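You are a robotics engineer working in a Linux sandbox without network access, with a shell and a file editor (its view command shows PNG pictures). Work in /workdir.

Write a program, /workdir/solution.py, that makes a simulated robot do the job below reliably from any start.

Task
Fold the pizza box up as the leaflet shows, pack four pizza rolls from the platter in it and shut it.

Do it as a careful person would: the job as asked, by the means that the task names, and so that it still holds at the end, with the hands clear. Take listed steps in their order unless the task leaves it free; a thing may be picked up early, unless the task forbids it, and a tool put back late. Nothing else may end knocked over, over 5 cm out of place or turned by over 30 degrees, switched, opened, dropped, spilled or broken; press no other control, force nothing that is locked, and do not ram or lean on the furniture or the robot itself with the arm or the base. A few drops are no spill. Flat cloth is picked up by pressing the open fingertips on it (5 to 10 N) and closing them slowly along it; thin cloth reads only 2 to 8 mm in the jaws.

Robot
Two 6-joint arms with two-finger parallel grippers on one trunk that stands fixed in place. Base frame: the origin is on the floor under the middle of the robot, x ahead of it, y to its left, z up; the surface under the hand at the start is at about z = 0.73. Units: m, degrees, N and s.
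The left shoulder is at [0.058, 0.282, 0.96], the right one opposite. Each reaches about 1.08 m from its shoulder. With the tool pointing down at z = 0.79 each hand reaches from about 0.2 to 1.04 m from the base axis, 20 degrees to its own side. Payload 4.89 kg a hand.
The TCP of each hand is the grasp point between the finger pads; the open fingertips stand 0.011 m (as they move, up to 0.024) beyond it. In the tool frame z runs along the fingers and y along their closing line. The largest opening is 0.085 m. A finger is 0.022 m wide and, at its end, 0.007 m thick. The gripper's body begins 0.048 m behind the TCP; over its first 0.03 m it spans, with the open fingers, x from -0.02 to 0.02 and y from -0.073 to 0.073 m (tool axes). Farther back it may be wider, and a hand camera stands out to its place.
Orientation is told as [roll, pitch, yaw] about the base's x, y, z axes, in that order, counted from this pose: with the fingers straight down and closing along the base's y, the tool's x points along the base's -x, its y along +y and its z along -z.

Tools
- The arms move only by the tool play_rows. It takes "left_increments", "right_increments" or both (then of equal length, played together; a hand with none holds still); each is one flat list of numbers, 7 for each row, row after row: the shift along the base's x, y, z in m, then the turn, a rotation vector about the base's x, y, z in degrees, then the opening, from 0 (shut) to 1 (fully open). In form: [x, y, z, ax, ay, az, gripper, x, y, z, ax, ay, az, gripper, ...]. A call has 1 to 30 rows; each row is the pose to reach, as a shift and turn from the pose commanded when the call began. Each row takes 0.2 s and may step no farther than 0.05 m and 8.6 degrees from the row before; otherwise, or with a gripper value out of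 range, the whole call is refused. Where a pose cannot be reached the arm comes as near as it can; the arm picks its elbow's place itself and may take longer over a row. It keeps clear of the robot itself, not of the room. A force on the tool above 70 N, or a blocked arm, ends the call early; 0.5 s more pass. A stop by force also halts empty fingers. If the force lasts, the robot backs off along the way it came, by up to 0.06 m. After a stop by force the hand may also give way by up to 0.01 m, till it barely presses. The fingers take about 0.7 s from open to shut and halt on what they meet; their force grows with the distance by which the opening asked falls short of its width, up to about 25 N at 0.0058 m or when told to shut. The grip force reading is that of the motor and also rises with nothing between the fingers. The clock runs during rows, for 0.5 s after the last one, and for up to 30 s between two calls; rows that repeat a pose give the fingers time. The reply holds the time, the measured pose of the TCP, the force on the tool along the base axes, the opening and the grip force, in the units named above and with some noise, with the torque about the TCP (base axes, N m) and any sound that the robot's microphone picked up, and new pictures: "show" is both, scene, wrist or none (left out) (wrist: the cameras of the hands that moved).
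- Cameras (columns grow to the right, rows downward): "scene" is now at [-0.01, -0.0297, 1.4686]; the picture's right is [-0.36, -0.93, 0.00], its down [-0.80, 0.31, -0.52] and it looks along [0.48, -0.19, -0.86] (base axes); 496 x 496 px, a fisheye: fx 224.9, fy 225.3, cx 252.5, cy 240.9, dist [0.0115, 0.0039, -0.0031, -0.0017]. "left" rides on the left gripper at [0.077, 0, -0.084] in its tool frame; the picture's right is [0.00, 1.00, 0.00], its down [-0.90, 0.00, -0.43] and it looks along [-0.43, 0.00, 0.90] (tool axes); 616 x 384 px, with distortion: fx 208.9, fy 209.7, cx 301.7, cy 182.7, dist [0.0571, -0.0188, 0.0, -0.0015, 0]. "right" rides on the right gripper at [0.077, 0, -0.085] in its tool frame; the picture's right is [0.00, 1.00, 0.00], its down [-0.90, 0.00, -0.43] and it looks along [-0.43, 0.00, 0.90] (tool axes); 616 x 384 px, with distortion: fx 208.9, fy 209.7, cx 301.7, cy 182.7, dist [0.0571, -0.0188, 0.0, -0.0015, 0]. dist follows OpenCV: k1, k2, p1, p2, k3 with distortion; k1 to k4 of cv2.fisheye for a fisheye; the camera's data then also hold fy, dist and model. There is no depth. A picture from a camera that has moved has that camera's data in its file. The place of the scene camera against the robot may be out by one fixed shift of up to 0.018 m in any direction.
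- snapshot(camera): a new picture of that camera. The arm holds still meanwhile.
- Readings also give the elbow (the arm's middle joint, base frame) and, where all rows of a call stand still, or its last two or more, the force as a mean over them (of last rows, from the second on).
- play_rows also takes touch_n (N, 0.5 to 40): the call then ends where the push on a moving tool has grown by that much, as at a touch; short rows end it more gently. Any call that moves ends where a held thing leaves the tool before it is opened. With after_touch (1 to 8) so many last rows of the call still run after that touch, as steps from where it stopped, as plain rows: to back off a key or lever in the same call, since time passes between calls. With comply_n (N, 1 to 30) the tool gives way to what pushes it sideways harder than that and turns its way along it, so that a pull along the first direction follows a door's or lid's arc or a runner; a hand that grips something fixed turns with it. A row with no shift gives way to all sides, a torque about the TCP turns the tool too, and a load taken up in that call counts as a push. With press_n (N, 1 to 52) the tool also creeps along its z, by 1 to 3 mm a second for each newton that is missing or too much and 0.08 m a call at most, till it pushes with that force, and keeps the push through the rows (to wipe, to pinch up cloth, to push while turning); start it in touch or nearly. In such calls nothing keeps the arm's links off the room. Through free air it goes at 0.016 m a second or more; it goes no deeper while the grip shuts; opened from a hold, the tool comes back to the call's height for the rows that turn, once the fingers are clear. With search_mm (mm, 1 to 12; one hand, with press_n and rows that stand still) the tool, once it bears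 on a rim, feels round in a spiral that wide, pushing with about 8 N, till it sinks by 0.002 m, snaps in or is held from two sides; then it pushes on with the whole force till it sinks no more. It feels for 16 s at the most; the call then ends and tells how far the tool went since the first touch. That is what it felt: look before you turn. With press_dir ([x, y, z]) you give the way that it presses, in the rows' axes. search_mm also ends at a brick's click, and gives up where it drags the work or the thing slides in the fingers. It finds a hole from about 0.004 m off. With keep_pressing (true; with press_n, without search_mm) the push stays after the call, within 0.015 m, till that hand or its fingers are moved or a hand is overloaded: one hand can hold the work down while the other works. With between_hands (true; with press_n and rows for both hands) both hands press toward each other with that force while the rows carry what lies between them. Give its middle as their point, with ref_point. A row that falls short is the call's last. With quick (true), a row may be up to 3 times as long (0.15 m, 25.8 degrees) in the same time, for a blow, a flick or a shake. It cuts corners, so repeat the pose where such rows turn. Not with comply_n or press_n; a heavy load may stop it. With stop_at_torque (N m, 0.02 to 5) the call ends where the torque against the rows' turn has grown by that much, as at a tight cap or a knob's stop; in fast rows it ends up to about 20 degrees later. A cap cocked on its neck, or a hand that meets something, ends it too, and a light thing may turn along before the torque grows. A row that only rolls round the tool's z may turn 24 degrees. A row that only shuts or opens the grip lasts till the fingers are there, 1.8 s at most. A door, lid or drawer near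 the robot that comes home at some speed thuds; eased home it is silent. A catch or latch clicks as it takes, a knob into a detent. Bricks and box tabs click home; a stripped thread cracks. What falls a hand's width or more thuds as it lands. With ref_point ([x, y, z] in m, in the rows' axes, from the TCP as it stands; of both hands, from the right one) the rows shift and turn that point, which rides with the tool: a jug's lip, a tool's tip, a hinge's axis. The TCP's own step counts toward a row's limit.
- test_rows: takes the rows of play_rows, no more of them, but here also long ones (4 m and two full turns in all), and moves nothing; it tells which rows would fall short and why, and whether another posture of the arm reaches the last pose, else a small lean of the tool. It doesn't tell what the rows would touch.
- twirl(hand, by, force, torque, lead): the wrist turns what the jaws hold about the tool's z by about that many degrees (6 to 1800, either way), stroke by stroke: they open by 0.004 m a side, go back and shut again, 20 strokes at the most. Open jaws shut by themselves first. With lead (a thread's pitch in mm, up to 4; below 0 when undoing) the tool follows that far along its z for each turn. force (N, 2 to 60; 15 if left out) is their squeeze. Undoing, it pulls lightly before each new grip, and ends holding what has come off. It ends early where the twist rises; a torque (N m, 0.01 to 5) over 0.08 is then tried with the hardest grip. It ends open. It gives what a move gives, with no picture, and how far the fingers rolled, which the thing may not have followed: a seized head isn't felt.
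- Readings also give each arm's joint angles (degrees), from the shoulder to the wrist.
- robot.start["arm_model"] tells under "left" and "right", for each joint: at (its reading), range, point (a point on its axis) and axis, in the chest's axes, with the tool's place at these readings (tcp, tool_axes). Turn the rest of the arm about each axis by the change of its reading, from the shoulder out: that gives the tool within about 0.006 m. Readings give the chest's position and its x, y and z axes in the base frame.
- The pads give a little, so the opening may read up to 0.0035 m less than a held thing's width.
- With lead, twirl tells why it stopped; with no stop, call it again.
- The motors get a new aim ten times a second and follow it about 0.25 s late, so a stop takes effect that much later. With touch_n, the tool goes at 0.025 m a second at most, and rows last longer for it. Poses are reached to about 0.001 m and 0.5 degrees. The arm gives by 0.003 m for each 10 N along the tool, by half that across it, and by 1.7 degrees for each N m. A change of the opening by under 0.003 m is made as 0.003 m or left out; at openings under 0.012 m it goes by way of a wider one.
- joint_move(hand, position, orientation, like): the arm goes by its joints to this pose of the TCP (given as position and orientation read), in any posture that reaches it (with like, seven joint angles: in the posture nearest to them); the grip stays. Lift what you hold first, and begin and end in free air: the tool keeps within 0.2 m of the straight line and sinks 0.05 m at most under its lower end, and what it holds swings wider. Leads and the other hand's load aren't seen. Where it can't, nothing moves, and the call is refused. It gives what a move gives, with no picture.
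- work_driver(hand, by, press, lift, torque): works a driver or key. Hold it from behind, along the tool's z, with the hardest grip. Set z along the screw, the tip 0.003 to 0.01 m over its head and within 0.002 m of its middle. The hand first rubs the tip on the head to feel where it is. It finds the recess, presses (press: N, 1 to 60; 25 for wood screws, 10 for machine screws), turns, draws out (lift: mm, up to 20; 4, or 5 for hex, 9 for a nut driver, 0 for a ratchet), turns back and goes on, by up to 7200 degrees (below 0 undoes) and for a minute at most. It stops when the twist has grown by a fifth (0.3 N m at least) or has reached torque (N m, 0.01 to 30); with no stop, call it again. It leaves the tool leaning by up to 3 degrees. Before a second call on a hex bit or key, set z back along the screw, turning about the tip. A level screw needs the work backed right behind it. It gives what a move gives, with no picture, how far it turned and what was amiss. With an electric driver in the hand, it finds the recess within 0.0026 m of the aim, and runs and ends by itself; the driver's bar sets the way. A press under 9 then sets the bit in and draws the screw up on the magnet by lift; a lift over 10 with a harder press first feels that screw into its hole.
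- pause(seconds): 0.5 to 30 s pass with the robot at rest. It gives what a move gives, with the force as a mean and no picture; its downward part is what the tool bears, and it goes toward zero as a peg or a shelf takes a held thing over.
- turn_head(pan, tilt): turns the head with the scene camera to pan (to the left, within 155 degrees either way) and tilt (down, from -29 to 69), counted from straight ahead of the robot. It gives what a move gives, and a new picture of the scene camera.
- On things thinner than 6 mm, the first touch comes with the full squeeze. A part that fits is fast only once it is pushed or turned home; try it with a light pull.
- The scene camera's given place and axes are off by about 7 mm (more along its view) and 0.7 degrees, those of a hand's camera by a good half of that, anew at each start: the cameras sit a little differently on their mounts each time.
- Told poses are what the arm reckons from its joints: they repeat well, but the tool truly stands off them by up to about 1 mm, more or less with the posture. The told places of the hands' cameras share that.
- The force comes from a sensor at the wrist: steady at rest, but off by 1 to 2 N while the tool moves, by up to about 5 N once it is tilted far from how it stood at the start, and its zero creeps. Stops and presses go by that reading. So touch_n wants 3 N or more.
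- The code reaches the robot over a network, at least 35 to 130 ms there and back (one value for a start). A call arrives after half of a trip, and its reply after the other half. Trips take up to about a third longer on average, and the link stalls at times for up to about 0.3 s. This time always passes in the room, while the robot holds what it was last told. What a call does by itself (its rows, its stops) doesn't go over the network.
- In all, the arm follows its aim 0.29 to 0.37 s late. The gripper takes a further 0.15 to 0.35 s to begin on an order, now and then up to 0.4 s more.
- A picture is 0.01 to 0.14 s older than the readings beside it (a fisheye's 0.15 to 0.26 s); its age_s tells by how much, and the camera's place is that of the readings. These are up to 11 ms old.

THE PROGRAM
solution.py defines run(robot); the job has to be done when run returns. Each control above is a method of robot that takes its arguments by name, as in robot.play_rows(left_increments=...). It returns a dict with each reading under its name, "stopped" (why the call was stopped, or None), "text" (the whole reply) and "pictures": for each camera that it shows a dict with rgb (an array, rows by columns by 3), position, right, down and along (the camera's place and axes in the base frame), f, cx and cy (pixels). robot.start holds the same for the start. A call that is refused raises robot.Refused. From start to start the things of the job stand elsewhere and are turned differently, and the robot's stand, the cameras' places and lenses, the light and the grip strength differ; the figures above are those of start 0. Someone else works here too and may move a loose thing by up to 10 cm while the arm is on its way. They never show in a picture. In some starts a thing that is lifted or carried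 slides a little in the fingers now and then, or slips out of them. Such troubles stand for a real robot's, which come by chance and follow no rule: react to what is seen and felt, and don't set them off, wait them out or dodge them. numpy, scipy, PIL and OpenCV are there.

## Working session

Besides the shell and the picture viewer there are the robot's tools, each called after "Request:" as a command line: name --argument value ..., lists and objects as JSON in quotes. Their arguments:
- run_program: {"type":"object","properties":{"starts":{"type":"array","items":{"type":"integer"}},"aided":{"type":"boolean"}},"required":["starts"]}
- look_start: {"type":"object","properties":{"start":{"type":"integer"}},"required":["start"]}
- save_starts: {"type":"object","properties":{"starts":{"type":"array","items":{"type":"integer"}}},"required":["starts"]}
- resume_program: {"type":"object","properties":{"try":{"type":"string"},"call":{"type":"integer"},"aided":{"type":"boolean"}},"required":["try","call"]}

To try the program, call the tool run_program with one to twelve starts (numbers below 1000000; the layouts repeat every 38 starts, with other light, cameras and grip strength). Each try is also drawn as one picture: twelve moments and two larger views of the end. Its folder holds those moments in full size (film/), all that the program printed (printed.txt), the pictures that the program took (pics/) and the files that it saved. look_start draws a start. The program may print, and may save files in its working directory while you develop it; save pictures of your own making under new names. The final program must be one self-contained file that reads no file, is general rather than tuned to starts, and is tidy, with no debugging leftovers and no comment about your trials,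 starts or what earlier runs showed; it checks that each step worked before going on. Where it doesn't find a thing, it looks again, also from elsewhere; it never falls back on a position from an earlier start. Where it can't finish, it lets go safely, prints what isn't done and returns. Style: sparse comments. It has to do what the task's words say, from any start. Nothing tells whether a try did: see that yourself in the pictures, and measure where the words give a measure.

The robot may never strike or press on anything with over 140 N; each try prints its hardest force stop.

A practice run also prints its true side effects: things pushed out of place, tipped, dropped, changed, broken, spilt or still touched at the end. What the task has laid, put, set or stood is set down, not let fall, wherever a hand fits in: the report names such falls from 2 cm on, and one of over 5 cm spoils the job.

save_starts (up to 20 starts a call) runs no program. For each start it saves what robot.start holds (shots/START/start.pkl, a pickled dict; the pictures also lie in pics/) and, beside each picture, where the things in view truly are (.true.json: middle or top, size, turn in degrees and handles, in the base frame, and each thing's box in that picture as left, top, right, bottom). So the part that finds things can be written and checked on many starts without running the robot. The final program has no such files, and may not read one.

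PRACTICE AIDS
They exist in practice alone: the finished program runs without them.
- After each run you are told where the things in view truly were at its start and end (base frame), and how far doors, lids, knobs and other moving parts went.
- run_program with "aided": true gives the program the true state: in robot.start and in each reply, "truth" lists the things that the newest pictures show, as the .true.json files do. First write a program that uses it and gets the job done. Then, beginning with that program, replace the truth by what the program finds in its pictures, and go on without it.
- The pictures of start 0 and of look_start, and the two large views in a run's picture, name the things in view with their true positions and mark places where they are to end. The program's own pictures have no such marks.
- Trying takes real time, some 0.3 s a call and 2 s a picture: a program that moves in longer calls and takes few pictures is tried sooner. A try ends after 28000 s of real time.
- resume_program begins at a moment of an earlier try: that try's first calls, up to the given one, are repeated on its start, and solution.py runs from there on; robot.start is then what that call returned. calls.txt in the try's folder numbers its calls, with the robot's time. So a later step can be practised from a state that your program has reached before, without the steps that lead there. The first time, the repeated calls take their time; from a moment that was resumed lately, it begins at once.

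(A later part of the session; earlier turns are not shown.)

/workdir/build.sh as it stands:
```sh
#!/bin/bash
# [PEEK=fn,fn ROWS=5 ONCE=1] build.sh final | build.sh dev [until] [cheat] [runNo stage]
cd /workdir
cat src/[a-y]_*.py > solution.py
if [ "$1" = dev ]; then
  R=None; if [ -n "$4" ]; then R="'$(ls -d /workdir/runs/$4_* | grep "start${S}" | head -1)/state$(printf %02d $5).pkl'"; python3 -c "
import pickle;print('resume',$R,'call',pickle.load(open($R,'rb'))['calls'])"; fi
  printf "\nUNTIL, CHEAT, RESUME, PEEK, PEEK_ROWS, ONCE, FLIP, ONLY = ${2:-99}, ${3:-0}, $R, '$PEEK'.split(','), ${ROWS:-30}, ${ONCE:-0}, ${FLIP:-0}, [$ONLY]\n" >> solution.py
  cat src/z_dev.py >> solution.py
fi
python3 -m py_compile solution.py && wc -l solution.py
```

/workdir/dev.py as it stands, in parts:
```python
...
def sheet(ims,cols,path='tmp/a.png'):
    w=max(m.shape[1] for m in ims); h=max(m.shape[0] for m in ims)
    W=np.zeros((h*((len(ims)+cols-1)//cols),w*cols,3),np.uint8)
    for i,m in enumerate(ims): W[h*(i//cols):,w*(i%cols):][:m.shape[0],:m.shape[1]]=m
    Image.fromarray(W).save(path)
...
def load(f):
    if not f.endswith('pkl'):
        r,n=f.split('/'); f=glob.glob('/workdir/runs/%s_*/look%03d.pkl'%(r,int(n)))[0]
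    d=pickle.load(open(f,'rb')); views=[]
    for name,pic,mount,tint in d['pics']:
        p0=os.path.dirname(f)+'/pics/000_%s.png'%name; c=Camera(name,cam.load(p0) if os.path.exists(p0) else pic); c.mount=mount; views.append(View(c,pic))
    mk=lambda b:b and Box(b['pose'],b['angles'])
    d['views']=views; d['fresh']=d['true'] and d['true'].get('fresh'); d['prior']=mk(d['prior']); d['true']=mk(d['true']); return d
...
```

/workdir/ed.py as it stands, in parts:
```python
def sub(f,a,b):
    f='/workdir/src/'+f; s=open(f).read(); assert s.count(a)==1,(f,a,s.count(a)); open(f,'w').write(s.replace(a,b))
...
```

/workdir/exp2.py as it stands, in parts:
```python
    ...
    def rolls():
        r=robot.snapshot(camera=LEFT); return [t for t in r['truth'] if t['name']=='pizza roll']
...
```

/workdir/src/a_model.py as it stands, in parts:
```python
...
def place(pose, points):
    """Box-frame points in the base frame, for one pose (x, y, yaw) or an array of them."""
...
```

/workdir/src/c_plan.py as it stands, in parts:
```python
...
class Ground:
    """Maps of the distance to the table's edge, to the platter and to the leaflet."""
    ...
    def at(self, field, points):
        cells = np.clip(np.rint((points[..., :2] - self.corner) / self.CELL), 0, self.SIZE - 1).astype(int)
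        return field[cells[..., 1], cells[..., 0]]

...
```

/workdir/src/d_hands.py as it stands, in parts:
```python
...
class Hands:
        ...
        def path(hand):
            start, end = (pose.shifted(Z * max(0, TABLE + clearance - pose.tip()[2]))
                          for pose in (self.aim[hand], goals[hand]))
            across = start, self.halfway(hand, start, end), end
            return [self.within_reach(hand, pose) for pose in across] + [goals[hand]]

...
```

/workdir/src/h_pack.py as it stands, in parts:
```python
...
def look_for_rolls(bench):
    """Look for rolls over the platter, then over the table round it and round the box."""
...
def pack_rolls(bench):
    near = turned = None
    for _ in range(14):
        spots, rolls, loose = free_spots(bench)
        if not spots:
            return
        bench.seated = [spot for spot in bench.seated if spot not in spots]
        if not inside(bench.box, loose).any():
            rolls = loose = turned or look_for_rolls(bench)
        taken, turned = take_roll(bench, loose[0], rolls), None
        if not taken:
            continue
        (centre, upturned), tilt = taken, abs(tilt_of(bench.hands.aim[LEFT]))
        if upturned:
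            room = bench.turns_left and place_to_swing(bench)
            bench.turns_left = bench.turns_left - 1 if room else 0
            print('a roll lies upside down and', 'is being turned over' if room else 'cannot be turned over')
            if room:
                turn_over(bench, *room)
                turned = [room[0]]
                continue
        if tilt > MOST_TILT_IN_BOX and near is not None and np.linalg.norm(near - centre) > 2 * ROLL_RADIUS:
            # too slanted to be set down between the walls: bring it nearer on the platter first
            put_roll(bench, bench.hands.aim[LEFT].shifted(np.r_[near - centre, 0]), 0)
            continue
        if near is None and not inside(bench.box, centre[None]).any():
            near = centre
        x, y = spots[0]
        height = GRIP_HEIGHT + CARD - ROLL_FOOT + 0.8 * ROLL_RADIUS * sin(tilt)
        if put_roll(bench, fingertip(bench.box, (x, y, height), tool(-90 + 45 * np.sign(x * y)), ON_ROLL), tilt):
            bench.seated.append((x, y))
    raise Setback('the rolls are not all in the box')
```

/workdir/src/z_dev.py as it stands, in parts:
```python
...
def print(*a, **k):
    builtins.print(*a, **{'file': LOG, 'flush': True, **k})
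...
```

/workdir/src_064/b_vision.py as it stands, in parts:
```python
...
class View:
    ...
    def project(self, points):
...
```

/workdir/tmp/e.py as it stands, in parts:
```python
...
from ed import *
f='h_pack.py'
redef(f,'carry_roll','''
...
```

```bash
cd /workdir; grep pattern runs/070_*/log.txt | awk '$4>0.012' | cut -c10-120; grep -E '^#(32[7-9]|33[0-9]|34[0-2]|39[7-9]|40[0-6]) ' runs/070_start31/moves.txt | sed -E 's/ R\([^)]*\) F\([^)]*\) g[0-9.]+//' | cut -c1-200; grep -n "class Ground" -A55 src/*.py | cut -d- -f3- | head -80
```

```text
start12/log.txt:  pattern #240 0.0252 look_for_rolls [-126. -537.]
start12/log.txt:  pattern #326 0.0188 look_for_rolls [-126. -537.]
start12/log.txt:  pattern #343 0.0224 look_for_rolls [-125. -538.]
start17/log.txt:  pattern #229 0.0131 look_for_rolls [-158. -227.]
start17/log.txt:  pattern #231 0.0162 take_roll [-158. -227.]
start17/log.txt:  pattern #343 0.0151 look_for_rolls [-158. -227.]
start17/log.txt:  pattern #345 0.0158 take_roll [-158. -227.]
start17/log.txt:  pattern #360 0.0140 look_for_rolls [-158. -227.]
start2/log.txt:  pattern #348 0.0234 look_for_rolls [-158. -327.]
start31/log.txt:  pattern #246 0.0257 look_for_rolls [-202. -230.]
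start8/log.txt:  pattern #232 0.0205 look_for_rolls [-158. -274.]
start8/log.txt:  pattern #329 0.0166 look_for_rolls [-158. -274.]
start8/log.txt:  pattern #347 0.0175 look_for_rolls [-158. -274.]
#328 t675 take_roll.travel L(16.2 -290.0 93.6) F(0.7 0.1 0.9) g72.1 f0.1
#330 t677 take_roll.take_roll L(16.3 -291.5 41.0) F(-0.3 0.2 0.6) g72.1 f0.1
#331 t678 take_roll.take_roll L(16.2 -291.6 14.0) F(0.1 0.3 1.3) g72.1 f0.1
#332 t681 grip_roll.grip_roll L(16.4 -291.4 10.2) F(0.3 -0.5 0.5) g57.2 f0.1 stopped in row 1 (left hand): the held thing left the tool; the commanded pose is now the 
#333 t682 grip_roll.wait L(16.2 -291.0 9.0) F(0.2 -0.2 3.0) g47.5 f2.3
#334 t683 grip_roll.wait L(16.5 -291.1 8.8) F(-0.6 -0.5 1.7) g51.6 f7.1
#335 t684 grip_roll.wait L(16.6 -291.0 8.5) F(-0.2 0.3 1.3) g50.5 f0.1
#336 t685 grip_roll.wait L(16.5 -291.0 8.7) F(0.6 0.7 2.1) g44.3 f11.3
#337 t686 grip_roll.wait L(16.4 -291.1 8.3) F(-0.3 1.3 1.6) g49.1 f2.0
#338 t688 grip_roll.wait L(16.5 -291.0 8.2) F(0.1 1.1 2.2) g48.3 f6.0
#339 t689 grip_roll.wait L(16.5 -291.0 8.8) F(-0.6 0.9 1.1) g51.3 f1.1
#340 t690 grip_roll.wait L(16.5 -290.9 8.7) F(-0.5 1.1 1.7) g48.9 f5.1
#341 t691 grip_roll.wait L(16.6 -290.9 9.2) F(-0.5 0.2 0.3) g51.3 f6.1
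#342 t692 grip_roll.wait L(16.7 -290.8 8.5) F(-1.3 -0.4 -0.7) g50.5 f0.2
#397 t792 free_spots.travel L(0.6 17.9 149.7) F(0.0 0.6 0.8) g85.3 f0.1
#400 t796 look_for_rolls.travel L(-118.8 -279.0 166.0) F(-1.0 0.7 1.4) g85.3 f0.0
#402 t802 take_roll.travel L(-155.4 -326.3 78.9) F(-1.0 1.5 2.7) g72.4 f0.0
#404 t805 take_roll.travel L(-104.5 -283.2 93.7) F(-0.8 1.3 1.8) g72.4 f0.1
#406 t806 take_roll.take_roll L(-118.8 -278.7 42.2) F(-0.2 0.6 1.7) g72.4 f0.1
src/c_plan.py:103:class Ground:
    """Maps of the distance to the table's edge, to the platter and to the leaflet."""

    CELL, SIZE = 0.005, 300

    def __init__(self, views, box):
        self.corner = box.pose[:2] - self.CELL * self.SIZE / 2
        cells = grid(np.arange(self.SIZE), np.arange(self.SIZE)).reshape(self.SIZE, self.SIZE, 2)[..., ::-1]
        points = np.dstack([self.corner + cells * self.CELL, np.full(cells.shape[:2], TABLE)])
        wood, blue, pale, card, light = np.zeros((5, self.SIZE, self.SIZE), bool)
        for view in views:
            pixels, origin = view.project(points), view.camera()[0]
            rgb = view.sample(pixels, view.rgb)
            wood |= is_wood(rgb, view.level)
            light |= rgb.max(2) > 0.5 * view.level
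            if view.name != 'scene':
                hit = np.isfinite(cast(box.frames(), origin, unit(points - origin).reshape(-1, 3))[0])
                hit = cv2.dilate(hit.reshape(wood.shape).astype(np.uint8), np.ones((5, 5), np.uint8)) > 0
                blue |= is_blue(rgb, view.level)
                pale |= (view.sample(pixels) > 0.55) & ~hit
                card |= hit
        gains = np.select([wood, card, light | blue], [1.0, 0.5, -0.1], -1.0)
        gains *= np.exp(-((points[..., :2] - place(box.pose, [0, 0.07, 0])[:2]) ** 2).sum(2) / 0.4 ** 2)
        table = self.filled([best_rectangle(gains.astype(np.float32))])
        inland = cv2.erode(table, np.ones((5, 5), np.uint8)) > 0
        platter = self.filled(sorted(patches(blue & inland, 100), key=cv2.contourArea)[-1:])
        leaflet = self.filled(patches(pale & ~wood & inland & (platter == 0), 100))
        self.table = self.distance(table) - self.distance(1 - table)
        self.platter = self.distance(1 - platter) - self.distance(platter)
        self.leaflet = self.distance(1 - leaflet) - self.distance(leaflet)

    def filled(self, hulls):
        mask = np.zeros((self.SIZE, self.SIZE), np.uint8)
        for hull in hulls:
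            cv2.fillConvexPoly(mask, hull, 1)
        return mask

    def distance(self, mask):
        return np.minimum(cv2.distanceTransform(mask, cv2.DIST_L2, 5) * self.CELL, 1.0)

    def at(self, field, points):
        cells = np.clip(np.rint((points[..., :2] - self.corner) / self.CELL), 0, self.SIZE - 1).astype(int)
        return field[cells[..., 1], cells[..., 0]]

    def lets_pass(self, box, goal):
        """Whether the box can be slid straight to a pose without coming at the platter or the leaflet."""
        corners = place(np.linspace(box.pose, goal, 12), box.corners())
        room = np.minimum(self.at(self.platter, corners), self.at(self.leaflet, corners))
        return (room >= np.minimum(room[0] - 0.004, 0.012)).all()


class Stage:
    """What a part of the job needs, in the box frame: tool poses, and places that need table or free room."""

    def __init__(self, poses, borne, fingers, wrists, then=None):
        self.poses, self.then = poses, then
```

```bash
cd /workdir; export OMP_NUM_THREADS=1; cat > tmp/v1.py <<'E'
import sys; sys.path.insert(0,'/workdir')
from dev import *
ims=[]
for r,n,c in (('17',229,(-158,-227)),('17',231,(-158,-227)),('8',329,(-158,-274)),('12',326,(-126,-537)),('31',401,(-210,-314)),('31',403,(-125,-278))):
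    d=load('/workdir/runs/070_start%s/roll%03d.pkl'%(r,n)); v=d['views'][0]
    im=v.picture['rgb'].copy(); p=v.project(place(d['prior'].pose,[c[0]/1000,c[1]/1000,0.02]))
    cv2.circle(im,tuple(int(x) for x in p),30,(0,255,0),1); ims.append(im[::-1,::-1])
sheet(ims,3)
E
python3 tmp/v1.py
```

```text
(no output)
```

View /workdir/tmp/a.png

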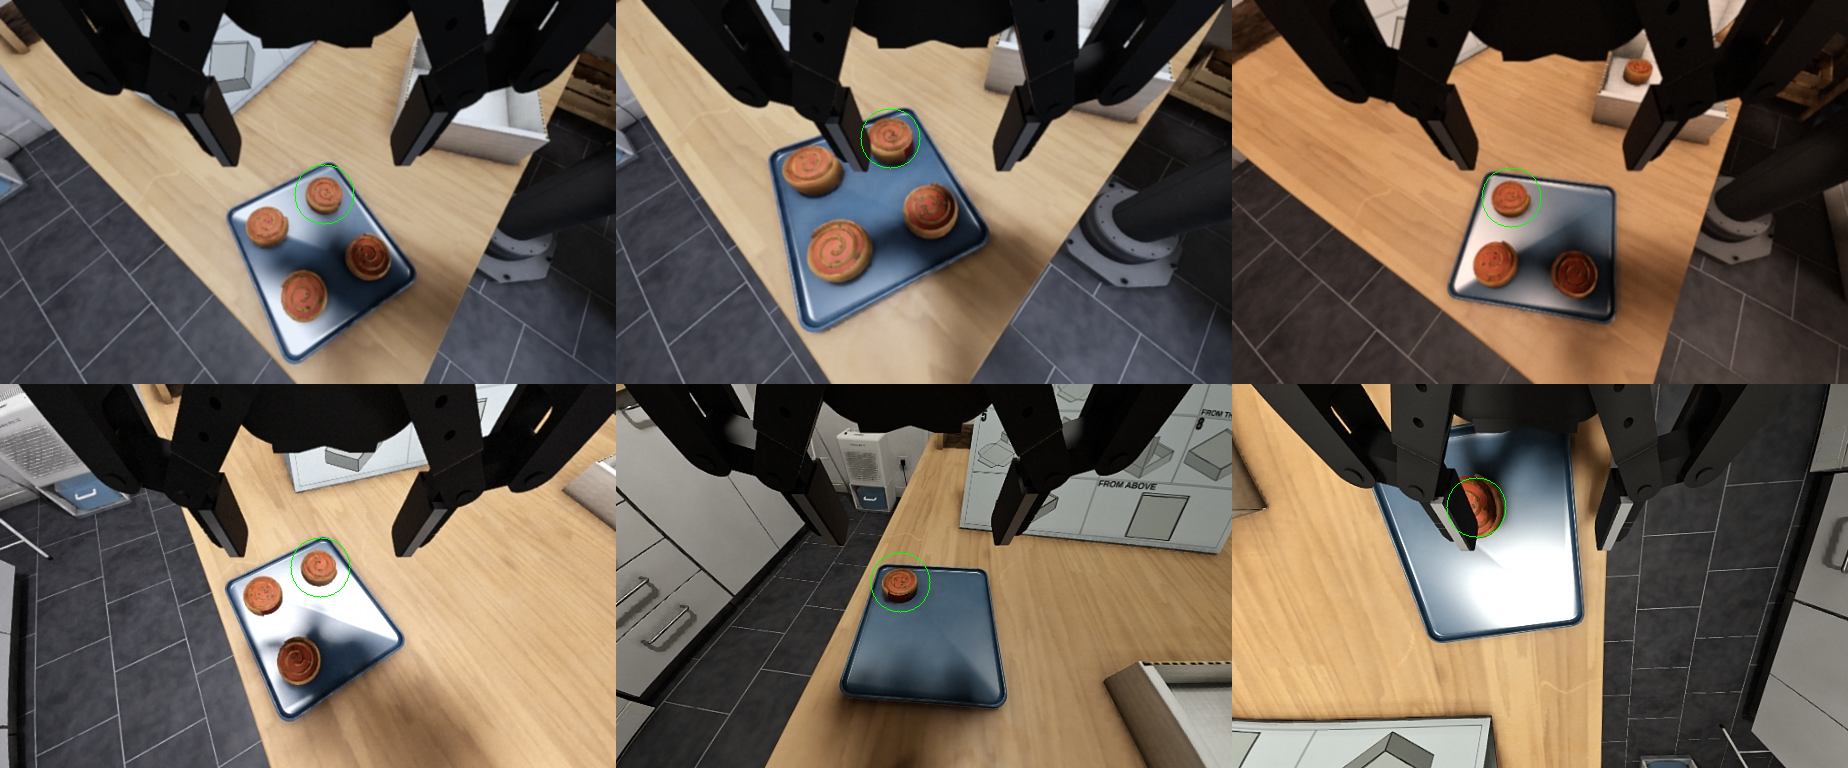

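```bash
cd /workdir; export OMP_NUM_THREADS=1; cat > tmp/v2.py <<'E'
import sys; sys.path.insert(0,'/workdir')
from dev import *
out={}
for f in sorted(glob.glob('/workdir/runs/0[5-7]*/state14.pkl')):
    d=os.path.dirname(f); s=pickle.load(open(f,'rb')); g=Ground.__new__(Ground); g.__dict__.update(s['ground'])
    for rf in sorted(glob.glob(d+'/roll*.pkl')):
        r=pickle.load(open(rf,'rb'))
        if r['who']=='look_for_rolls' and len(r['rolls'])>=4:
            out[d.split('/')[-1]]=np.sort(g.at(g.platter,np.array(r['rolls'])))*1000; break
v=np.array([x[:4] for x in out.values()]); print(len(v), v.max(), np.percentile(v,[5,50,95]))
for k,x in out.items():
    if x.max()>-10: print(k,x)
E
python3 tmp/v2.py
```

```text
71 38.9845 [-49.8236 -42.9535 -20.    ]
056_start45 [-49.969  -46.9535 -43.938  -26.969  160.783  232.7209 239.7675 364.6434]
062_start180 [-42.     -38.9845  38.9845  38.9845]
063_start180 [-42.     -38.9845  35.      35.    ]
063_start218 [-38.9845 -38.9845  31.9845  35.    ]
070_start28 [-42. -42.  35.  35.]
```

```bash
cd /workdir; export OMP_NUM_THREADS=1; python3 - <<'E'
from ed import *
sub('h_pack.py','    near = turned = None\n','    near = moved = None\n')
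sub('h_pack.py','rolls = loose = turned or look_for_rolls(bench)','rolls = loose = moved or look_for_rolls(bench)')
sub('h_pack.py','taken, turned = take_roll','taken, moved = take_roll')
sub('h_pack.py','                turned = [room[0]]\n','                moved = [room[0]]\n')
sub('h_pack.py','''np.r_[near - centre, 0]), 0)
            continue''','''np.r_[near - centre, 0]), 0)
            moved = [near, *rolls[1:]]
            continue''')
E
./build.sh final; awk 'length>120' solution.py; grep -n -E "open\(|pickle|truth|import " solution.py; python3 -m pyflakes solution.py 2>&1 | head; cp -r src src_071; cp solution.py solution_071.py; cat src/d_hands.py src/e_bench.py
```

```text
1875 solution.py
6:import contextlib
7:import itertools
8:import re
10:import cv2
11:import numpy as np
12:from scipy.spatial import cKDTree
13:from scipy.spatial.transform import Rotation
python3.13: No module named pyflakes


# ---------------------------------------------------------------- moving

HANDS = (LEFT, RIGHT)
OPEN = 0.085
FAST, STEADY, SLOW = 0.045, 0.012, 0.006
ROWS_PER_CALL = 30


class Hands:
    """Plays paths of poses on the two arms and keeps the last reading."""

    def __init__(self, robot):
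        self.robot, self.reading, self.lost = robot, robot.start, False
        self.arms = {hand: Arm(robot.start, hand) for hand in HANDS}
        self.aim = {hand: self.measured(hand) for hand in HANDS}

    def measured(self, hand):
        axes = Rotation.from_euler('xyz', self.reading[hand + '_orientation'], degrees=True).as_matrix() @ tool(180)
        return Pose(self.reading[hand + '_position'], axes, min(OPEN, self.reading[hand + '_finger_gap']))

    def force(self, hand):
        return np.array(self.reading[hand + '_wrist_force'])

    def sync(self, hand):
        self.aim[hand] = self.measured(hand).opened(self.aim[hand].gap)

    def wait(self, seconds):
        self.reading = self.robot.pause(seconds=seconds)

    def rows(self, paths, step):
        """The paths cut into rows, each a dict of poses that the hands reach together."""
        rows, last = [], {hand: self.aim[hand] for hand in paths}
        for index in range(max(map(len, paths.values()))):
            goal = {hand: path[min(index, len(path) - 1)] for hand, path in paths.items()}
            shifts = {hand: goal[hand].position - last[hand].position for hand in paths}
            turns = {hand: Rotation.from_matrix(goal[hand].axes @ last[hand].axes.T).as_rotvec(True) for hand in paths}
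            count = int(max(max(np.linalg.norm(shifts[h]) / step, np.linalg.norm(turns[h]) / 8) for h in paths)) + 1
            for part in np.arange(1, count + 1) / count:
                rows.append({hand: Pose(last[hand].position + part * shifts[hand],
                                        turn(turns[hand], part) @ last[hand].axes, goal[hand].gap) for hand in paths})
            last = goal
        return rows

    def move(self, paths, step=FAST, rest=0, **options):
        """Follow the paths. Returns False if a touch that was asked for ended the move."""
        rows = self.rows(paths, step)
        rows += rows[-1:] * rest
        while rows:
            batch, increments = rows[:ROWS_PER_CALL], {}
            for hand in paths:
                aim = self.aim[hand]
                increments[hand + '_increments'] = [float(value) for row in batch for value in (
                    *(row[hand].position - aim.position),
                    *Rotation.from_matrix(row[hand].axes @ aim.axes.T).as_rotvec(True), row[hand].gap / OPEN)]
            self.reading = self.robot.play_rows(**increments, **options)
            self.aim.update(batch[-1])
            rows = rows[len(batch):]
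            stopped, short = self.reading['stopped'], 'short by' in self.reading['text']
            if not stopped and not short:
                continue
            row = re.search(r'in row (\d+)', stopped or '')
            done = min(int(row[1]), len(batch)) if row else len(batch)
            self.aim.update(batch[done - 1])
            for hand in paths:
                self.sync(hand)
            if short:
                raise Setback('a hand cannot reach its place')
            if 'held thing' in stopped:
                # also reported when card springs off a finger, so the caller judges by what it sees and feels
                self.lost = True
                rows = batch[min(done, len(batch) - 1):] + rows if done < len(batch) or rows else []
                rows = rows and self.rows({hand: [row[hand] for row in rows] for hand in paths}, max(step, STEADY))
            elif 'touch_n' in options and 'limit' not in stopped:
                return False
            else:
                raise Setback('a hand was stopped: ' + stopped)
        return True

    def grip(self, hand, gap):
        self.move({hand: [self.aim[hand].opened(gap)]}, rest=3)

    def halfway(self, hand, start, goal):
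        """A pose between two others, by way of which the wrist rolls without meeting its stop."""
        arm, middle = self.arms[hand], (start.position + goal.position) / 2
        roll = np.mean([arm.posture(pose.position, pose.axes)[1] for pose in (start, goal)])
        axes = turn(Rotation.from_matrix(goal.axes @ start.axes.T).as_rotvec(True), 0.5) @ start.axes
        if abs(arm.posture(middle, axes)[1] - roll) > 45:
            axes = tool(arm.posture(middle, tool(0))[1] - roll)
        return Pose(middle, axes, goal.gap)

    def within_reach(self, hand, pose):
        """The pose, drawn toward the arm's base as far as the arm needs."""
        arm = self.arms[hand]
        shifts = np.arange(0, 0.3, 0.005)[:, None] * unit((arm.base - pose.position) * [1, 1, 0])
        return pose.shifted(shifts[np.argmax(arm.posture(pose.position + shifts, pose.axes)[0] < arm.length - 0.008)])

    def travel(self, goals, clearance):
        """Up to the clearance, across and down; ends at rest with the aims checked against the readings."""
        def path(hand):
            start, end = (pose.shifted(Z * max(0, TABLE + clearance - pose.tip()[2]))
                          for pose in (self.aim[hand], goals[hand]))
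            across = start, self.halfway(hand, start, end), end
            return [self.within_reach(hand, pose) for pose in across] + [goals[hand]]

        self.move({hand: path(hand) for hand in goals}, rest=1)
        for hand in goals:
            self.sync(hand)

    def back_off(self, hand, distance):
        """Draw a hand back along its fingers."""
        self.sync(hand)
        aim = self.aim[hand]
        self.move({hand: [self.within_reach(hand, aim.shifted(-distance * aim.axes[:, 2]))]}, 0.02, rest=1)


# ---------------------------------------------------------------- working on the box

HOVER, ABOVE_LID, ABOVE_LEAFLET = 0.12, 0.27, 0.31
FINGER_HALF = 0.011
HOLD_FORCE, SIDE_STIFFNESS = 40, 2400
END = {LEFT: -1, RIGHT: 1}
OTHER = {LEFT: RIGHT, RIGHT: LEFT}


def fingertip(box, point, axes, gap, pad=0 * X, edge=0 * X):
    """The pose that puts the fingertips at a box-frame point; pad picks a finger and edge a corner, by direction."""
    spot = [FINGER_HALF * np.sign(axes[:, 0] @ edge), gap / 2 * np.sign(axes[:, 1] @ pad), finger_length(gap)]
    return Pose(place(box.pose, point - axes @ spot), turn(Z, box.pose[2]) @ axes, gap)


class Crease:
    """Poses of a hand whose jaws close across a crease that lies on the table."""

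    def __init__(self, box, camera, outward, point):
        self.box, self.camera, self.outward, self.origin = box, camera, outward, np.array([*point, 0.0])

    def pose(self, lean, out, up, gap=0.05, pad=1):
        axes = tool(self.camera, self.outward[:2], lean)
        return fingertip(self.box, self.origin + out * self.outward + up * Z, axes, gap, pad * self.outward)

    def abreast(self, y):
        """The same crease, worked on as near to this y as it runs."""
        return Crease(self.box, self.camera, self.outward, (self.origin[0], y if self.outward[0] else self.origin[1]))

    def behind(self, angle, radius, lean):
        """The tip of the outer pad against the outer face of a panel that stands at this angle."""
        half = CARD / 2
        return self.pose(lean, radius * cos(angle) + half * sin(angle), half + radius * sin(angle) - half * cos(angle))


class Bench:
    """The hands, the cameras and what is known of the box."""

    def __init__(self, robot):
        self.robot, self.hands = robot, Hands(robot)
        self.cameras = {name: Camera(name, robot.start['pictures'][name]) for name in ('scene', *HANDS)}
        self.box = self.ground = self.holder = None
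        self.views, self.unsure, self.tolerance = [], set(), 5.0
        self.attempt, self.turns_left, self.seated = 0, 4, []

    def view(self, name):
        return View(self.cameras[name], self.robot.snapshot(camera=name)['pictures'][name])

    def look(self, leeway=0.04):
        """Find the box afresh, and the panels that are being worked on; returns how far it has moved."""
        self.views = [self.view(hand) for hand in HANDS]
        box = track(self.views, self.box, self.unsure, self.tolerance)
        if box is None:
            raise Setback('the box is not seen clearly')
        moved, self.box = box.distance(self.box.pose), box
        if moved > leeway:
            raise Setback('the box has moved')
        return moved

    def look_again(self):
        """Find the box from high above, from other places if need be."""
        for middle, apart, height in ((0.05, 0.13, ABOVE_LID), (0.0, 0.12, 0.19), (0.03, 0.2, ABOVE_LEAFLET)):
            height = max(height, self.clearance())
            goals = {hand: self.lookout(hand, middle + END[hand] * apart, height).opened(0.015) for hand in HANDS}
            with contextlib.suppress(Setback):
                self.hands.travel({hand: self.hands.within_reach(hand, goals[hand]) for hand in HANDS}, height)
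                return self.look(leeway=np.inf)
        raise Setback('the box is not found')

    def angle(self, name):
        return self.box.angles[name]

    def stands(self, name, least):
        """Whether the last look has shown a panel, by its own edges, folded by this angle at least."""
        found, seen = agreement(self.views, self.box, [name], self.tolerance)
        return self.angle(name) >= least and found > max(2, 0.4 * seen)

    def expect(self, angles):
        self.box = self.box.changed(angles)
        self.unsure |= set(angles) - {'top', 'inner', 'lid'}

    def lookout(self, hand, y=None, height=HOVER):
        """A pose over the hand's own end of the box, from which its camera sees along the box."""
        y = END[hand] * 0.11 if y is None else y
        return fingertip(self.box, (0, y, height), tool(CAMERA_SIDE[hand], (0, END[hand]), 10), 0.05)

    def clearance(self):
        """A height at which the fingertips pass over all of the box."""
        return max(HOVER, 0.03 + self.box.corners()[:, 2].max())

    def travel(self, goals):
        self.hands.travel(goals, self.clearance())

    def hold(self, hand, y, worker_y=None, worker=True, lean=20):
        """Press the box on the table with one hand, which keeps pressing while the other works."""
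        if self.holder == (hand, y):
            return
        self.let_go()

        def pose(height):
            return fingertip(self.box, (0, y, height), tool(CAMERA_SIDE[hand], (0, END[hand]), lean), 0.04)

        worker_y = y - END[hand] * 0.17 if worker_y is None else worker_y
        for _ in range(3):
            aside = {OTHER[hand]: self.lookout(OTHER[hand], worker_y, self.clearance())} if worker else {}
            self.travel({hand: pose(0.09), **aside})
            if self.look() < 0.01:
                break
        self.hands.move({hand: [pose(0.06), pose(0.0115)]}, STEADY)
        self.holder = hand, y
        if y > HALF_Y:
            # the creased back wall tips the base up a little while the lid is held flat
            self.box = self.box.changed({'back': 0, 'lid': 0})
            self.expect({'base': 5})
        self.press(0 * X)
        if self.hands.force(hand)[2] < 0.5 * HOLD_FORCE or worker and self.look() > 0.012:
            raise Setback('the box is not held down')

    def press(self, shift):
        hand = self.holder[0]
        self.hands.move({hand: [self.hands.aim[hand].shifted(shift)]}, rest=2,
                        press_n=HOLD_FORCE, press_dir=[0, 0, -1], keep_pressing=True)

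    def brace(self, outward):
        """Load the holding hand against a push that is to come, which the table alone would not bear."""
        excess = (self.hands.force(self.holder[0]) + 6.5 * outward) * [1, 1, 0]
        self.press(np.clip(excess / SIDE_STIFFNESS, -0.007, 0.007))

    def let_go(self):
        if self.holder:
            hand, self.holder = self.holder[0], None
            self.hands.sync(hand)
            self.hands.move({hand: [self.hands.aim[hand].shifted(0.04 * Z)]}, STEADY, rest=1)
            self.hands.sync(hand)
            if self.angle('base'):
                self.box = self.box.changed({'base': 0, 'back': 5})
                self.unsure.discard('base')

    def prise(self, hand, crease, length, push=13.5, top=50, follow=0.5, ease=0.0):
        """Lift a flat panel: press a pad against its cut edge, swing it up and let it spring back."""
        hands, beside = self.hands, length + 0.007
        outward = turn(Z, self.box.pose[2]) @ crease.outward
        self.travel({hand: crease.pose(4, beside, 0.065)})
        self.brace(outward)
        hands.move({hand: [crease.pose(4, beside, 0.007)]}, STEADY, rest=1)
        idle = hands.force(hand)
        probe = crease.pose(4, beside, -0.0025)
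        hands.move({hand: [probe]}, SLOW, rest=1)
        floor = 0.0
        if hands.force(hand)[2] - idle[2] > 2:
            floor = hands.measured(hand).position[2] - probe.position[2] - 0.0021
        if floor > 0.0025:
            raise Setback('a finger landed on the card instead of beside it')
        radius, low = length - 0.006, floor - 0.0012
        hands.move({hand: [crease.pose(4, beside, low), crease.pose(4, radius, low)]}, 0.003, rest=1)
        felt = (hands.force(hand) - idle) @ outward
        if felt < 3:
            raise Setback('the finger missed the edge of the card')
        radius -= np.clip((push + self.attempt - felt) / 1700, -0.002, 0.005)
        angles = np.arange(0, top + 1, 5)
        swing = [crease.pose(4 + follow * a, r * cos(a), np.interp(a, [0, 15], [low, floor]) + (r + 0.002) * sin(a))
                 for a, r in zip(angles, radius + np.interp(angles, [10, 30], [0, ease]))]
        hands.move({hand: swing[:1] * 2 + swing}, STEADY, rest=1)
        lifted = (hands.force(hand) - idle) @ outward > 3
        hands.move({hand: [crease.pose(4 + follow * top, length + 0.008, 0.75 * length * sin(top) + 0.006)]}, STEADY)
        if not lifted:
            raise Setback('the card slipped off the finger')

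    def bend(self, hand, crease, length, start, end, dwell, least_lean=5):
        """Get the outer finger under a raised panel, carry it round and keep it there while the crease sets."""
        angles = np.linspace(max(20, start - 15), end, 14)
        leans = np.clip(90 - angles, least_lean, 33)
        out, up = length * cos(start) + 0.007, np.clip(length * sin(start) - 0.012, 0.0055, 0.028)
        if self.hands.aim[hand].tip()[2] > TABLE + 0.09:
            self.travel({hand: crease.pose(leans[0], out, 0.07)})
        path = [crease.pose(leans[0], out, up)] + [crease.behind(a, length - 0.014, k) for a, k in zip(angles, leans)]
        self.hands.move({hand: path}, STEADY, rest=1)
        self.hands.wait(dwell)

    def fold(self, hand, name, crease, length, end, dwell, also=()):
        """Fold a panel well past its place, so that it stays up when it springs back."""
        start = self.angle(name)
        self.unsure.add(name)
        if start < 9:
            # nearly in line with the holding hand, or the push would turn the box
            self.prise(hand, crease.abreast(self.holder[1] + 0.035), length)
            start = 13
        self.expect({name: 0.55 * end, **dict(also)})
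        self.bend(hand, crease, length, start, end, dwell)
        out = length * cos(0.42 * end) + 0.006
        back = [crease.behind(a, length - 0.014, 5) for a in np.linspace(end, 0.5 * end, 5)]
        self.hands.move({hand: back + [crease.pose(5, out, 0.036), crease.pose(5, out, 0.08)]}, 0.03)
        self.inspect(hand, crease.origin[1] + 0.03)

    def inspect(self, hand, y):
        """Look from above, at each attempt from a little elsewhere, so that the hand's shadow falls differently."""
        self.travel({hand: self.lookout(hand, y + END[hand] * 0.012 * self.attempt)})
        self.look()

    def withdraw(self):
        """Open both hands and take them clear above the box, the one that holds it last."""
        hands = self.hands
        for hand in sorted(HANDS, key=lambda hand: bool(self.holder) and hand == self.holder[0]):
            with contextlib.suppress(Setback, self.robot.Refused):
                if self.holder and hand == self.holder[0]:
                    self.let_go()
                hands.sync(hand)
                if hands.aim[hand].gap < 0.06:
                    hands.grip(hand, min(OPEN, max(0.04, hands.measured(hand).gap + 0.012)))
                if hands.aim[hand].tip()[2] < TABLE + ABOVE_LID:
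                    hands.back_off(hand, 0.08)
```

Request:
run_program --starts '[286,287,288,290,291,292,294,295,296,298,299,300]'

```text
start 286: the program ran to its end; ended at 713 s after 354 calls; force stops 0; side effects: none; picture: runs/071_start286/film.png
truly, at the start (base frame, m): pizza box middle [0.699, -0.051, 0.731], turned 121.0 degrees; pizza roll middle [0.974, 0.057, 0.745], turned -100.0 degrees; pizza box inside top [0.697, -0.052, 0.733], turned 121.0 degrees; pizza roll middle [0.958, 0.18, 0.745], turned 50.0 degrees; pizza roll middle [0.904, 0.116, 0.745], turned 120.0 degrees; pizza roll middle [1.028, 0.121, 0.745], turned -170.0 degrees; pizza box left back ear middle [0.656, -0.207, 0.731], turned to 0.0 degrees (shut 90.0, open 0.0); pizza box left lid wing middle [0.551, -0.258, 0.731], turned to 0.0 degrees (shut 90.0, open 0.0); pizza box back wall middle [0.598, -0.111, 0.731], turned to -0.0 degrees (shut 90.0, open 0.0); pizza box lid middle [0.502, -0.168, 0.731], turned to 0.0 degrees (shut 90.0, open 0.0); pizza box left side middle [0.756, -0.147, 0.731], turned to 0.0 degrees (shut 90.0, open 0.0); pizza box right lid wing middle [0.447, -0.083, 0.731], turned to 0.0 degrees (shut 90.0, open 0.0); pizza box right back ear middle [0.541, -0.015, 0.731], turned to 0.0 degrees (shut 90.0, open 0.0); pizza box lid flap middle [0.41, -0.223, 0.731], turned to 0.0 degrees (shut 90.0, open 0.0); pizza box right side middle [0.641, 0.045, 0.731], turned to 0.0 degrees (shut 90.0, open 0.0); pizza box left front ear middle [0.857, -0.087, 0.731], turned to -0.0 degrees (shut 90.0, open 0.0)
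truly, at the end (base frame, m): pizza box wall top middle [0.648, -0.013, 0.783], turned to 81.2 degrees (shut 90.0, open 0.0); pizza box back wall middle [0.555, -0.167, 0.757], turned to 90.5 degrees (shut 90.0, open 0.0); pizza box front wall middle [0.65, -0.01, 0.757], turned to 89.5 degrees (shut 90.0, open 0.0); pizza box inner wall middle [0.646, -0.016, 0.758], turned to 97.9 degrees (shut 90.0, open 0.0); pizza box lid middle [0.6, -0.092, 0.781], turned to 90.5 degrees (shut 90.0, open 0.0); pizza box left lid wing middle [0.673, -0.132, 0.761], turned to 87.9 degrees (shut 90.0, open 0.0); pizza box left side middle [0.677, -0.133, 0.757], turned to 89.5 degrees (shut 90.0, open 0.0); pizza box right side middle [0.528, -0.044, 0.757], turned to 89.7 degrees (shut 90.0, open 0.0); platter middle [0.966, 0.119, 0.735], turned -130.0 degrees; pizza box leaflet middle [0.974, -0.208, 0.863], turned -134.0 degrees
truly, parts that move: pizza box left back ear turns from 90 (shut) to 0 (open) degrees: 0 at the start, -27.9 to 152.4 on the way, 90 at the end; pizza box left lid wing turns from 90 (shut) to 0 (open) degrees: 0 at the start, 0 to 112.5 on the way, 87.9 at the end; pizza box back wall turns from 90 (shut) to 0 (open) degrees: -0 at the start, -0 to 90.5 on the way, 90.5 at the end; pizza box lid turns from 90 (shut) to 0 (open) degrees: 0 at the start, -1.2 to 90.5 on the way, 90.5 at the end; pizza box left side turns from 90 (shut) to 0 (open) degrees: 0 at the start, 0 to 146.8 on the way, 89.5 at the end; pizza box right lid wing turns from 90 (shut) to 0 (open) degrees: 0 at the start, 0 to 116.1 on the way, 87.9 at the end; pizza box right back ear turns from 90 (shut) to 0 (open) degrees: 0 at the start, -35.6 to 150.2 on the way, 90 at the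 end; pizza box lid flap turns from 90 (shut) to 0 (open) degrees: 0 at the start, 0 to 172 on the way, 102.6 at the end
raise the front wall: the card slipped off the finger
The box is folded, packed and shut.

start 287: the program ran to its end; ended at 686 s after 370 calls; force stops 0; side effects: none; picture: runs/071_start287/film.png
truly, at the start (base frame, m): pizza box middle [0.651, -0.195, 0.731], turned 142.0 degrees; pizza roll middle [0.881, 0.129, 0.745], turned -4.0 degrees; pizza box inside top [0.65, -0.196, 0.733], turned 142.0 degrees; pizza roll middle [0.76, 0.1, 0.745], turned 146.0 degrees; pizza roll middle [0.812, 0.176, 0.745], turned -74.0 degrees; pizza roll middle [0.829, 0.053, 0.745], turned -144.0 degrees; pizza box left back ear middle [0.668, -0.356, 0.731], turned to 0.0 degrees (shut 90.0, open 0.0); pizza box back wall middle [0.579, -0.288, 0.731], turned to -0.0 degrees (shut 90.0, open 0.0); pizza box left lid wing middle [0.59, -0.441, 0.731], turned to 0.0 degrees (shut 90.0, open 0.0); pizza box lid middle [0.511, -0.376, 0.731], turned to 0.0 degrees (shut 90.0, open 0.0); pizza box left side middle [0.74, -0.263, 0.731], turned to 0.0 degrees (shut 90.0, open 0.0); pizza box right back ear middle [0.491, -0.219, 0.731], turned to 0.0 degrees (shut 90.0, open 0.0); pizza box right lid wing middle [0.428, -0.317, 0.731], turned to 0.0 degrees (shut 90.0, open 0.0); pizza box lid flap middle [0.445, -0.461, 0.731], turned to 0.0 degrees (shut 90.0, open 0.0); pizza box right side middle [0.562, -0.126, 0.731], turned to 0.0 degrees (shut 90.0, open 0.0); pizza box leaflet middle [0.937, -0.402, 0.863], turned -151.0 degrees
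truly, at the end (base frame, m): pizza box wall top middle [0.688, 0.027, 0.783], turned to 81.1 degrees (shut 90.0, open 0.0); pizza box front wall middle [0.69, 0.03, 0.757], turned to 89.5 degrees (shut 90.0, open 0.0); pizza box inner wall middle [0.686, 0.023, 0.758], turned to 98.0 degrees (shut 90.0, open 0.0); pizza box back wall middle [0.6, -0.13, 0.757], turned to 90.5 degrees (shut 90.0, open 0.0); pizza box lid middle [0.643, -0.055, 0.781], turned to 90.6 degrees (shut 90.0, open 0.0); pizza box right lid wing middle [0.572, -0.011, 0.761], turned to 88.0 degrees (shut 90.0, open 0.0); pizza box left lid wing middle [0.716, -0.092, 0.761], turned to 87.9 degrees (shut 90.0, open 0.0); pizza box right side middle [0.569, -0.008, 0.757], turned to 90.0 degrees (shut 90.0, open 0.0); pizza box left side middle [0.72, -0.093, 0.757], turned to 89.7 degrees (shut 90.0, open 0.0); platter middle [0.82, 0.114, 0.735], turned -34.0 degrees; pizza box leaflet middle [0.937, -0.402, 0.863], turned -151.0 degrees
truly, parts that move: pizza box left back ear turns from 90 (shut) to 0 (open) degrees: 0 at the start, -29 to 151.1 on the way, 90 at the end; pizza box back wall turns from 90 (shut) to 0 (open) degrees: -0 at the start, -0.2 to 90.5 on the way, 90.5 at the end; pizza box left lid wing turns from 90 (shut) to 0 (open) degrees: 0 at the start, 0 to 113.2 on the way, 87.9 at the end; pizza box lid turns from 90 (shut) to 0 (open) degrees: 0 at the start, -1.3 to 90.6 on the way, 90.6 at the end; pizza box left side turns from 90 (shut) to 0 (open) degrees: 0 at the start, 0 to 147.1 on the way, 89.7 at the end; pizza box right back ear turns from 90 (shut) to 0 (open) degrees: 0 at the start, -46.9 to 151.1 on the way, 90 at the end; pizza box right lid wing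 turns from 90 (shut) to 0 (open) degrees: 0 at the start, 0 to 115.2 on the way, 88 at the end; pizza box lid flap turns from 90 (shut) to 0 (open) degrees: 0 at the start, 0 to 172 on the way, 102.5 at the end
fold the left wing: the card slipped off the finger
The box is folded, packed and shut.

start 288: the program ran to its end; ended at 666 s after 350 calls; force stops 0; side effects: none; picture: runs/071_start288/film.png
truly, at the start (base frame, m): pizza box middle [0.557, 0.33, 0.731], turned -179.0 degrees; pizza roll middle [0.576, 0.702, 0.745], turned -130.0 degrees; pizza box inside top [0.557, 0.328, 0.733], turned -179.0 degrees; pizza roll middle [0.484, 0.702, 0.745], turned 90.0 degrees; pizza roll middle [0.576, 0.618, 0.745], turned -60.0 degrees; pizza roll middle [0.484, 0.618, 0.745], turned 160.0 degrees; pizza box lid middle [0.561, 0.101, 0.731], turned to 0.0 degrees (shut 90.0, open 0.0); pizza box lid flap middle [0.563, -0.007, 0.731], turned to 0.0 degrees (shut 90.0, open 0.0); pizza box right lid wing middle [0.459, 0.096, 0.731], turned to 0.0 degrees (shut 90.0, open 0.0); pizza box left lid wing middle [0.663, 0.099, 0.731], turned to 0.0 degrees (shut 90.0, open 0.0); pizza box back wall middle [0.559, 0.213, 0.731], turned to -0.0 degrees (shut 90.0, open 0.0); pizza box right back ear middle [0.447, 0.211, 0.731], turned to 0.0 degrees (shut 90.0, open 0.0); pizza box left back ear middle [0.671, 0.215, 0.731], turned to 0.0 degrees (shut 90.0, open 0.0); pizza box right side middle [0.445, 0.328, 0.731], turned to 0.0 degrees (shut 90.0, open 0.0); pizza box left side middle [0.67, 0.332, 0.731], turned to 0.0 degrees (shut 90.0, open 0.0); platter middle [0.53, 0.66, 0.735], turned -90.0 degrees
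truly, at the end (base frame, m): pizza box inside top [0.461, 0.077, 0.733], turned 179.0 degrees; pizza box wall top middle [0.463, 0.167, 0.783], turned to 81.0 degrees (shut 90.0, open 0.0); pizza box front wall middle [0.463, 0.171, 0.757], turned to 89.5 degrees (shut 90.0, open 0.0); pizza box back wall middle [0.46, -0.013, 0.757], turned to 90.5 degrees (shut 90.0, open 0.0); pizza box inner wall middle [0.462, 0.163, 0.758], turned to 98.1 degrees (shut 90.0, open 0.0); pizza box lid flap middle [0.462, 0.156, 0.759], turned to 102.5 degrees (shut 90.0, open 0.0); pizza box lid middle [0.461, 0.074, 0.781], turned to 90.5 degrees (shut 90.0, open 0.0); pizza box left lid wing middle [0.544, 0.076, 0.761], turned to 87.9 degrees (shut 90.0, open 0.0); pizza box right lid wing middle [0.378, 0.079, 0.761], turned to 88.0 degrees (shut 90.0, open 0.0); pizza box left side middle [0.548, 0.077, 0.757], turned to 89.5 degrees (shut 90.0, open 0.0); pizza box right side middle [0.375, 0.08, 0.757], turned to 90.0 degrees (shut 90.0, open 0.0); pizza box leaflet middle [0.797, 0.437, 0.863], turned -80.0 degrees
truly, parts that move: pizza box lid turns from 90 (shut) to 0 (open) degrees: 0 at the start, -1.4 to 90.5 on the way, 90.5 at the end; pizza box lid flap turns from 90 (shut) to 0 (open) degrees: 0 at the start, 0 to 172 on the way, 102.5 at the end; pizza box right lid wing turns from 90 (shut) to 0 (open) degrees: 0 at the start, 0 to 115 on the way, 88 at the end; pizza box left lid wing turns from 90 (shut) to 0 (open) degrees: 0 at the start, 0 to 109 on the way, 87.9 at the end; pizza box back wall turns from 90 (shut) to 0 (open) degrees: -0 at the start, -0 to 90.5 on the way, 90.5 at the end; pizza box right back ear turns from 90 (shut) to 0 (open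) degrees: 0 at the start, -39.5 to 150.5 on the way, 90 at the end; pizza box left back ear turns from 90 (shut) to 0 (open) degrees: 0 at the start, -27.9 to 152.9 on the way, 90 at the end; pizza box right side turns from 90 (shut) to 0 (open) degrees: 0 at the start, 0 to 149.6 on the way, 90 at the end
The box is folded, packed and shut.

start 290: the program ran to its end; ended at 716 s after 350 calls; force stops 0; side effects: none; picture: runs/071_start290/film.png
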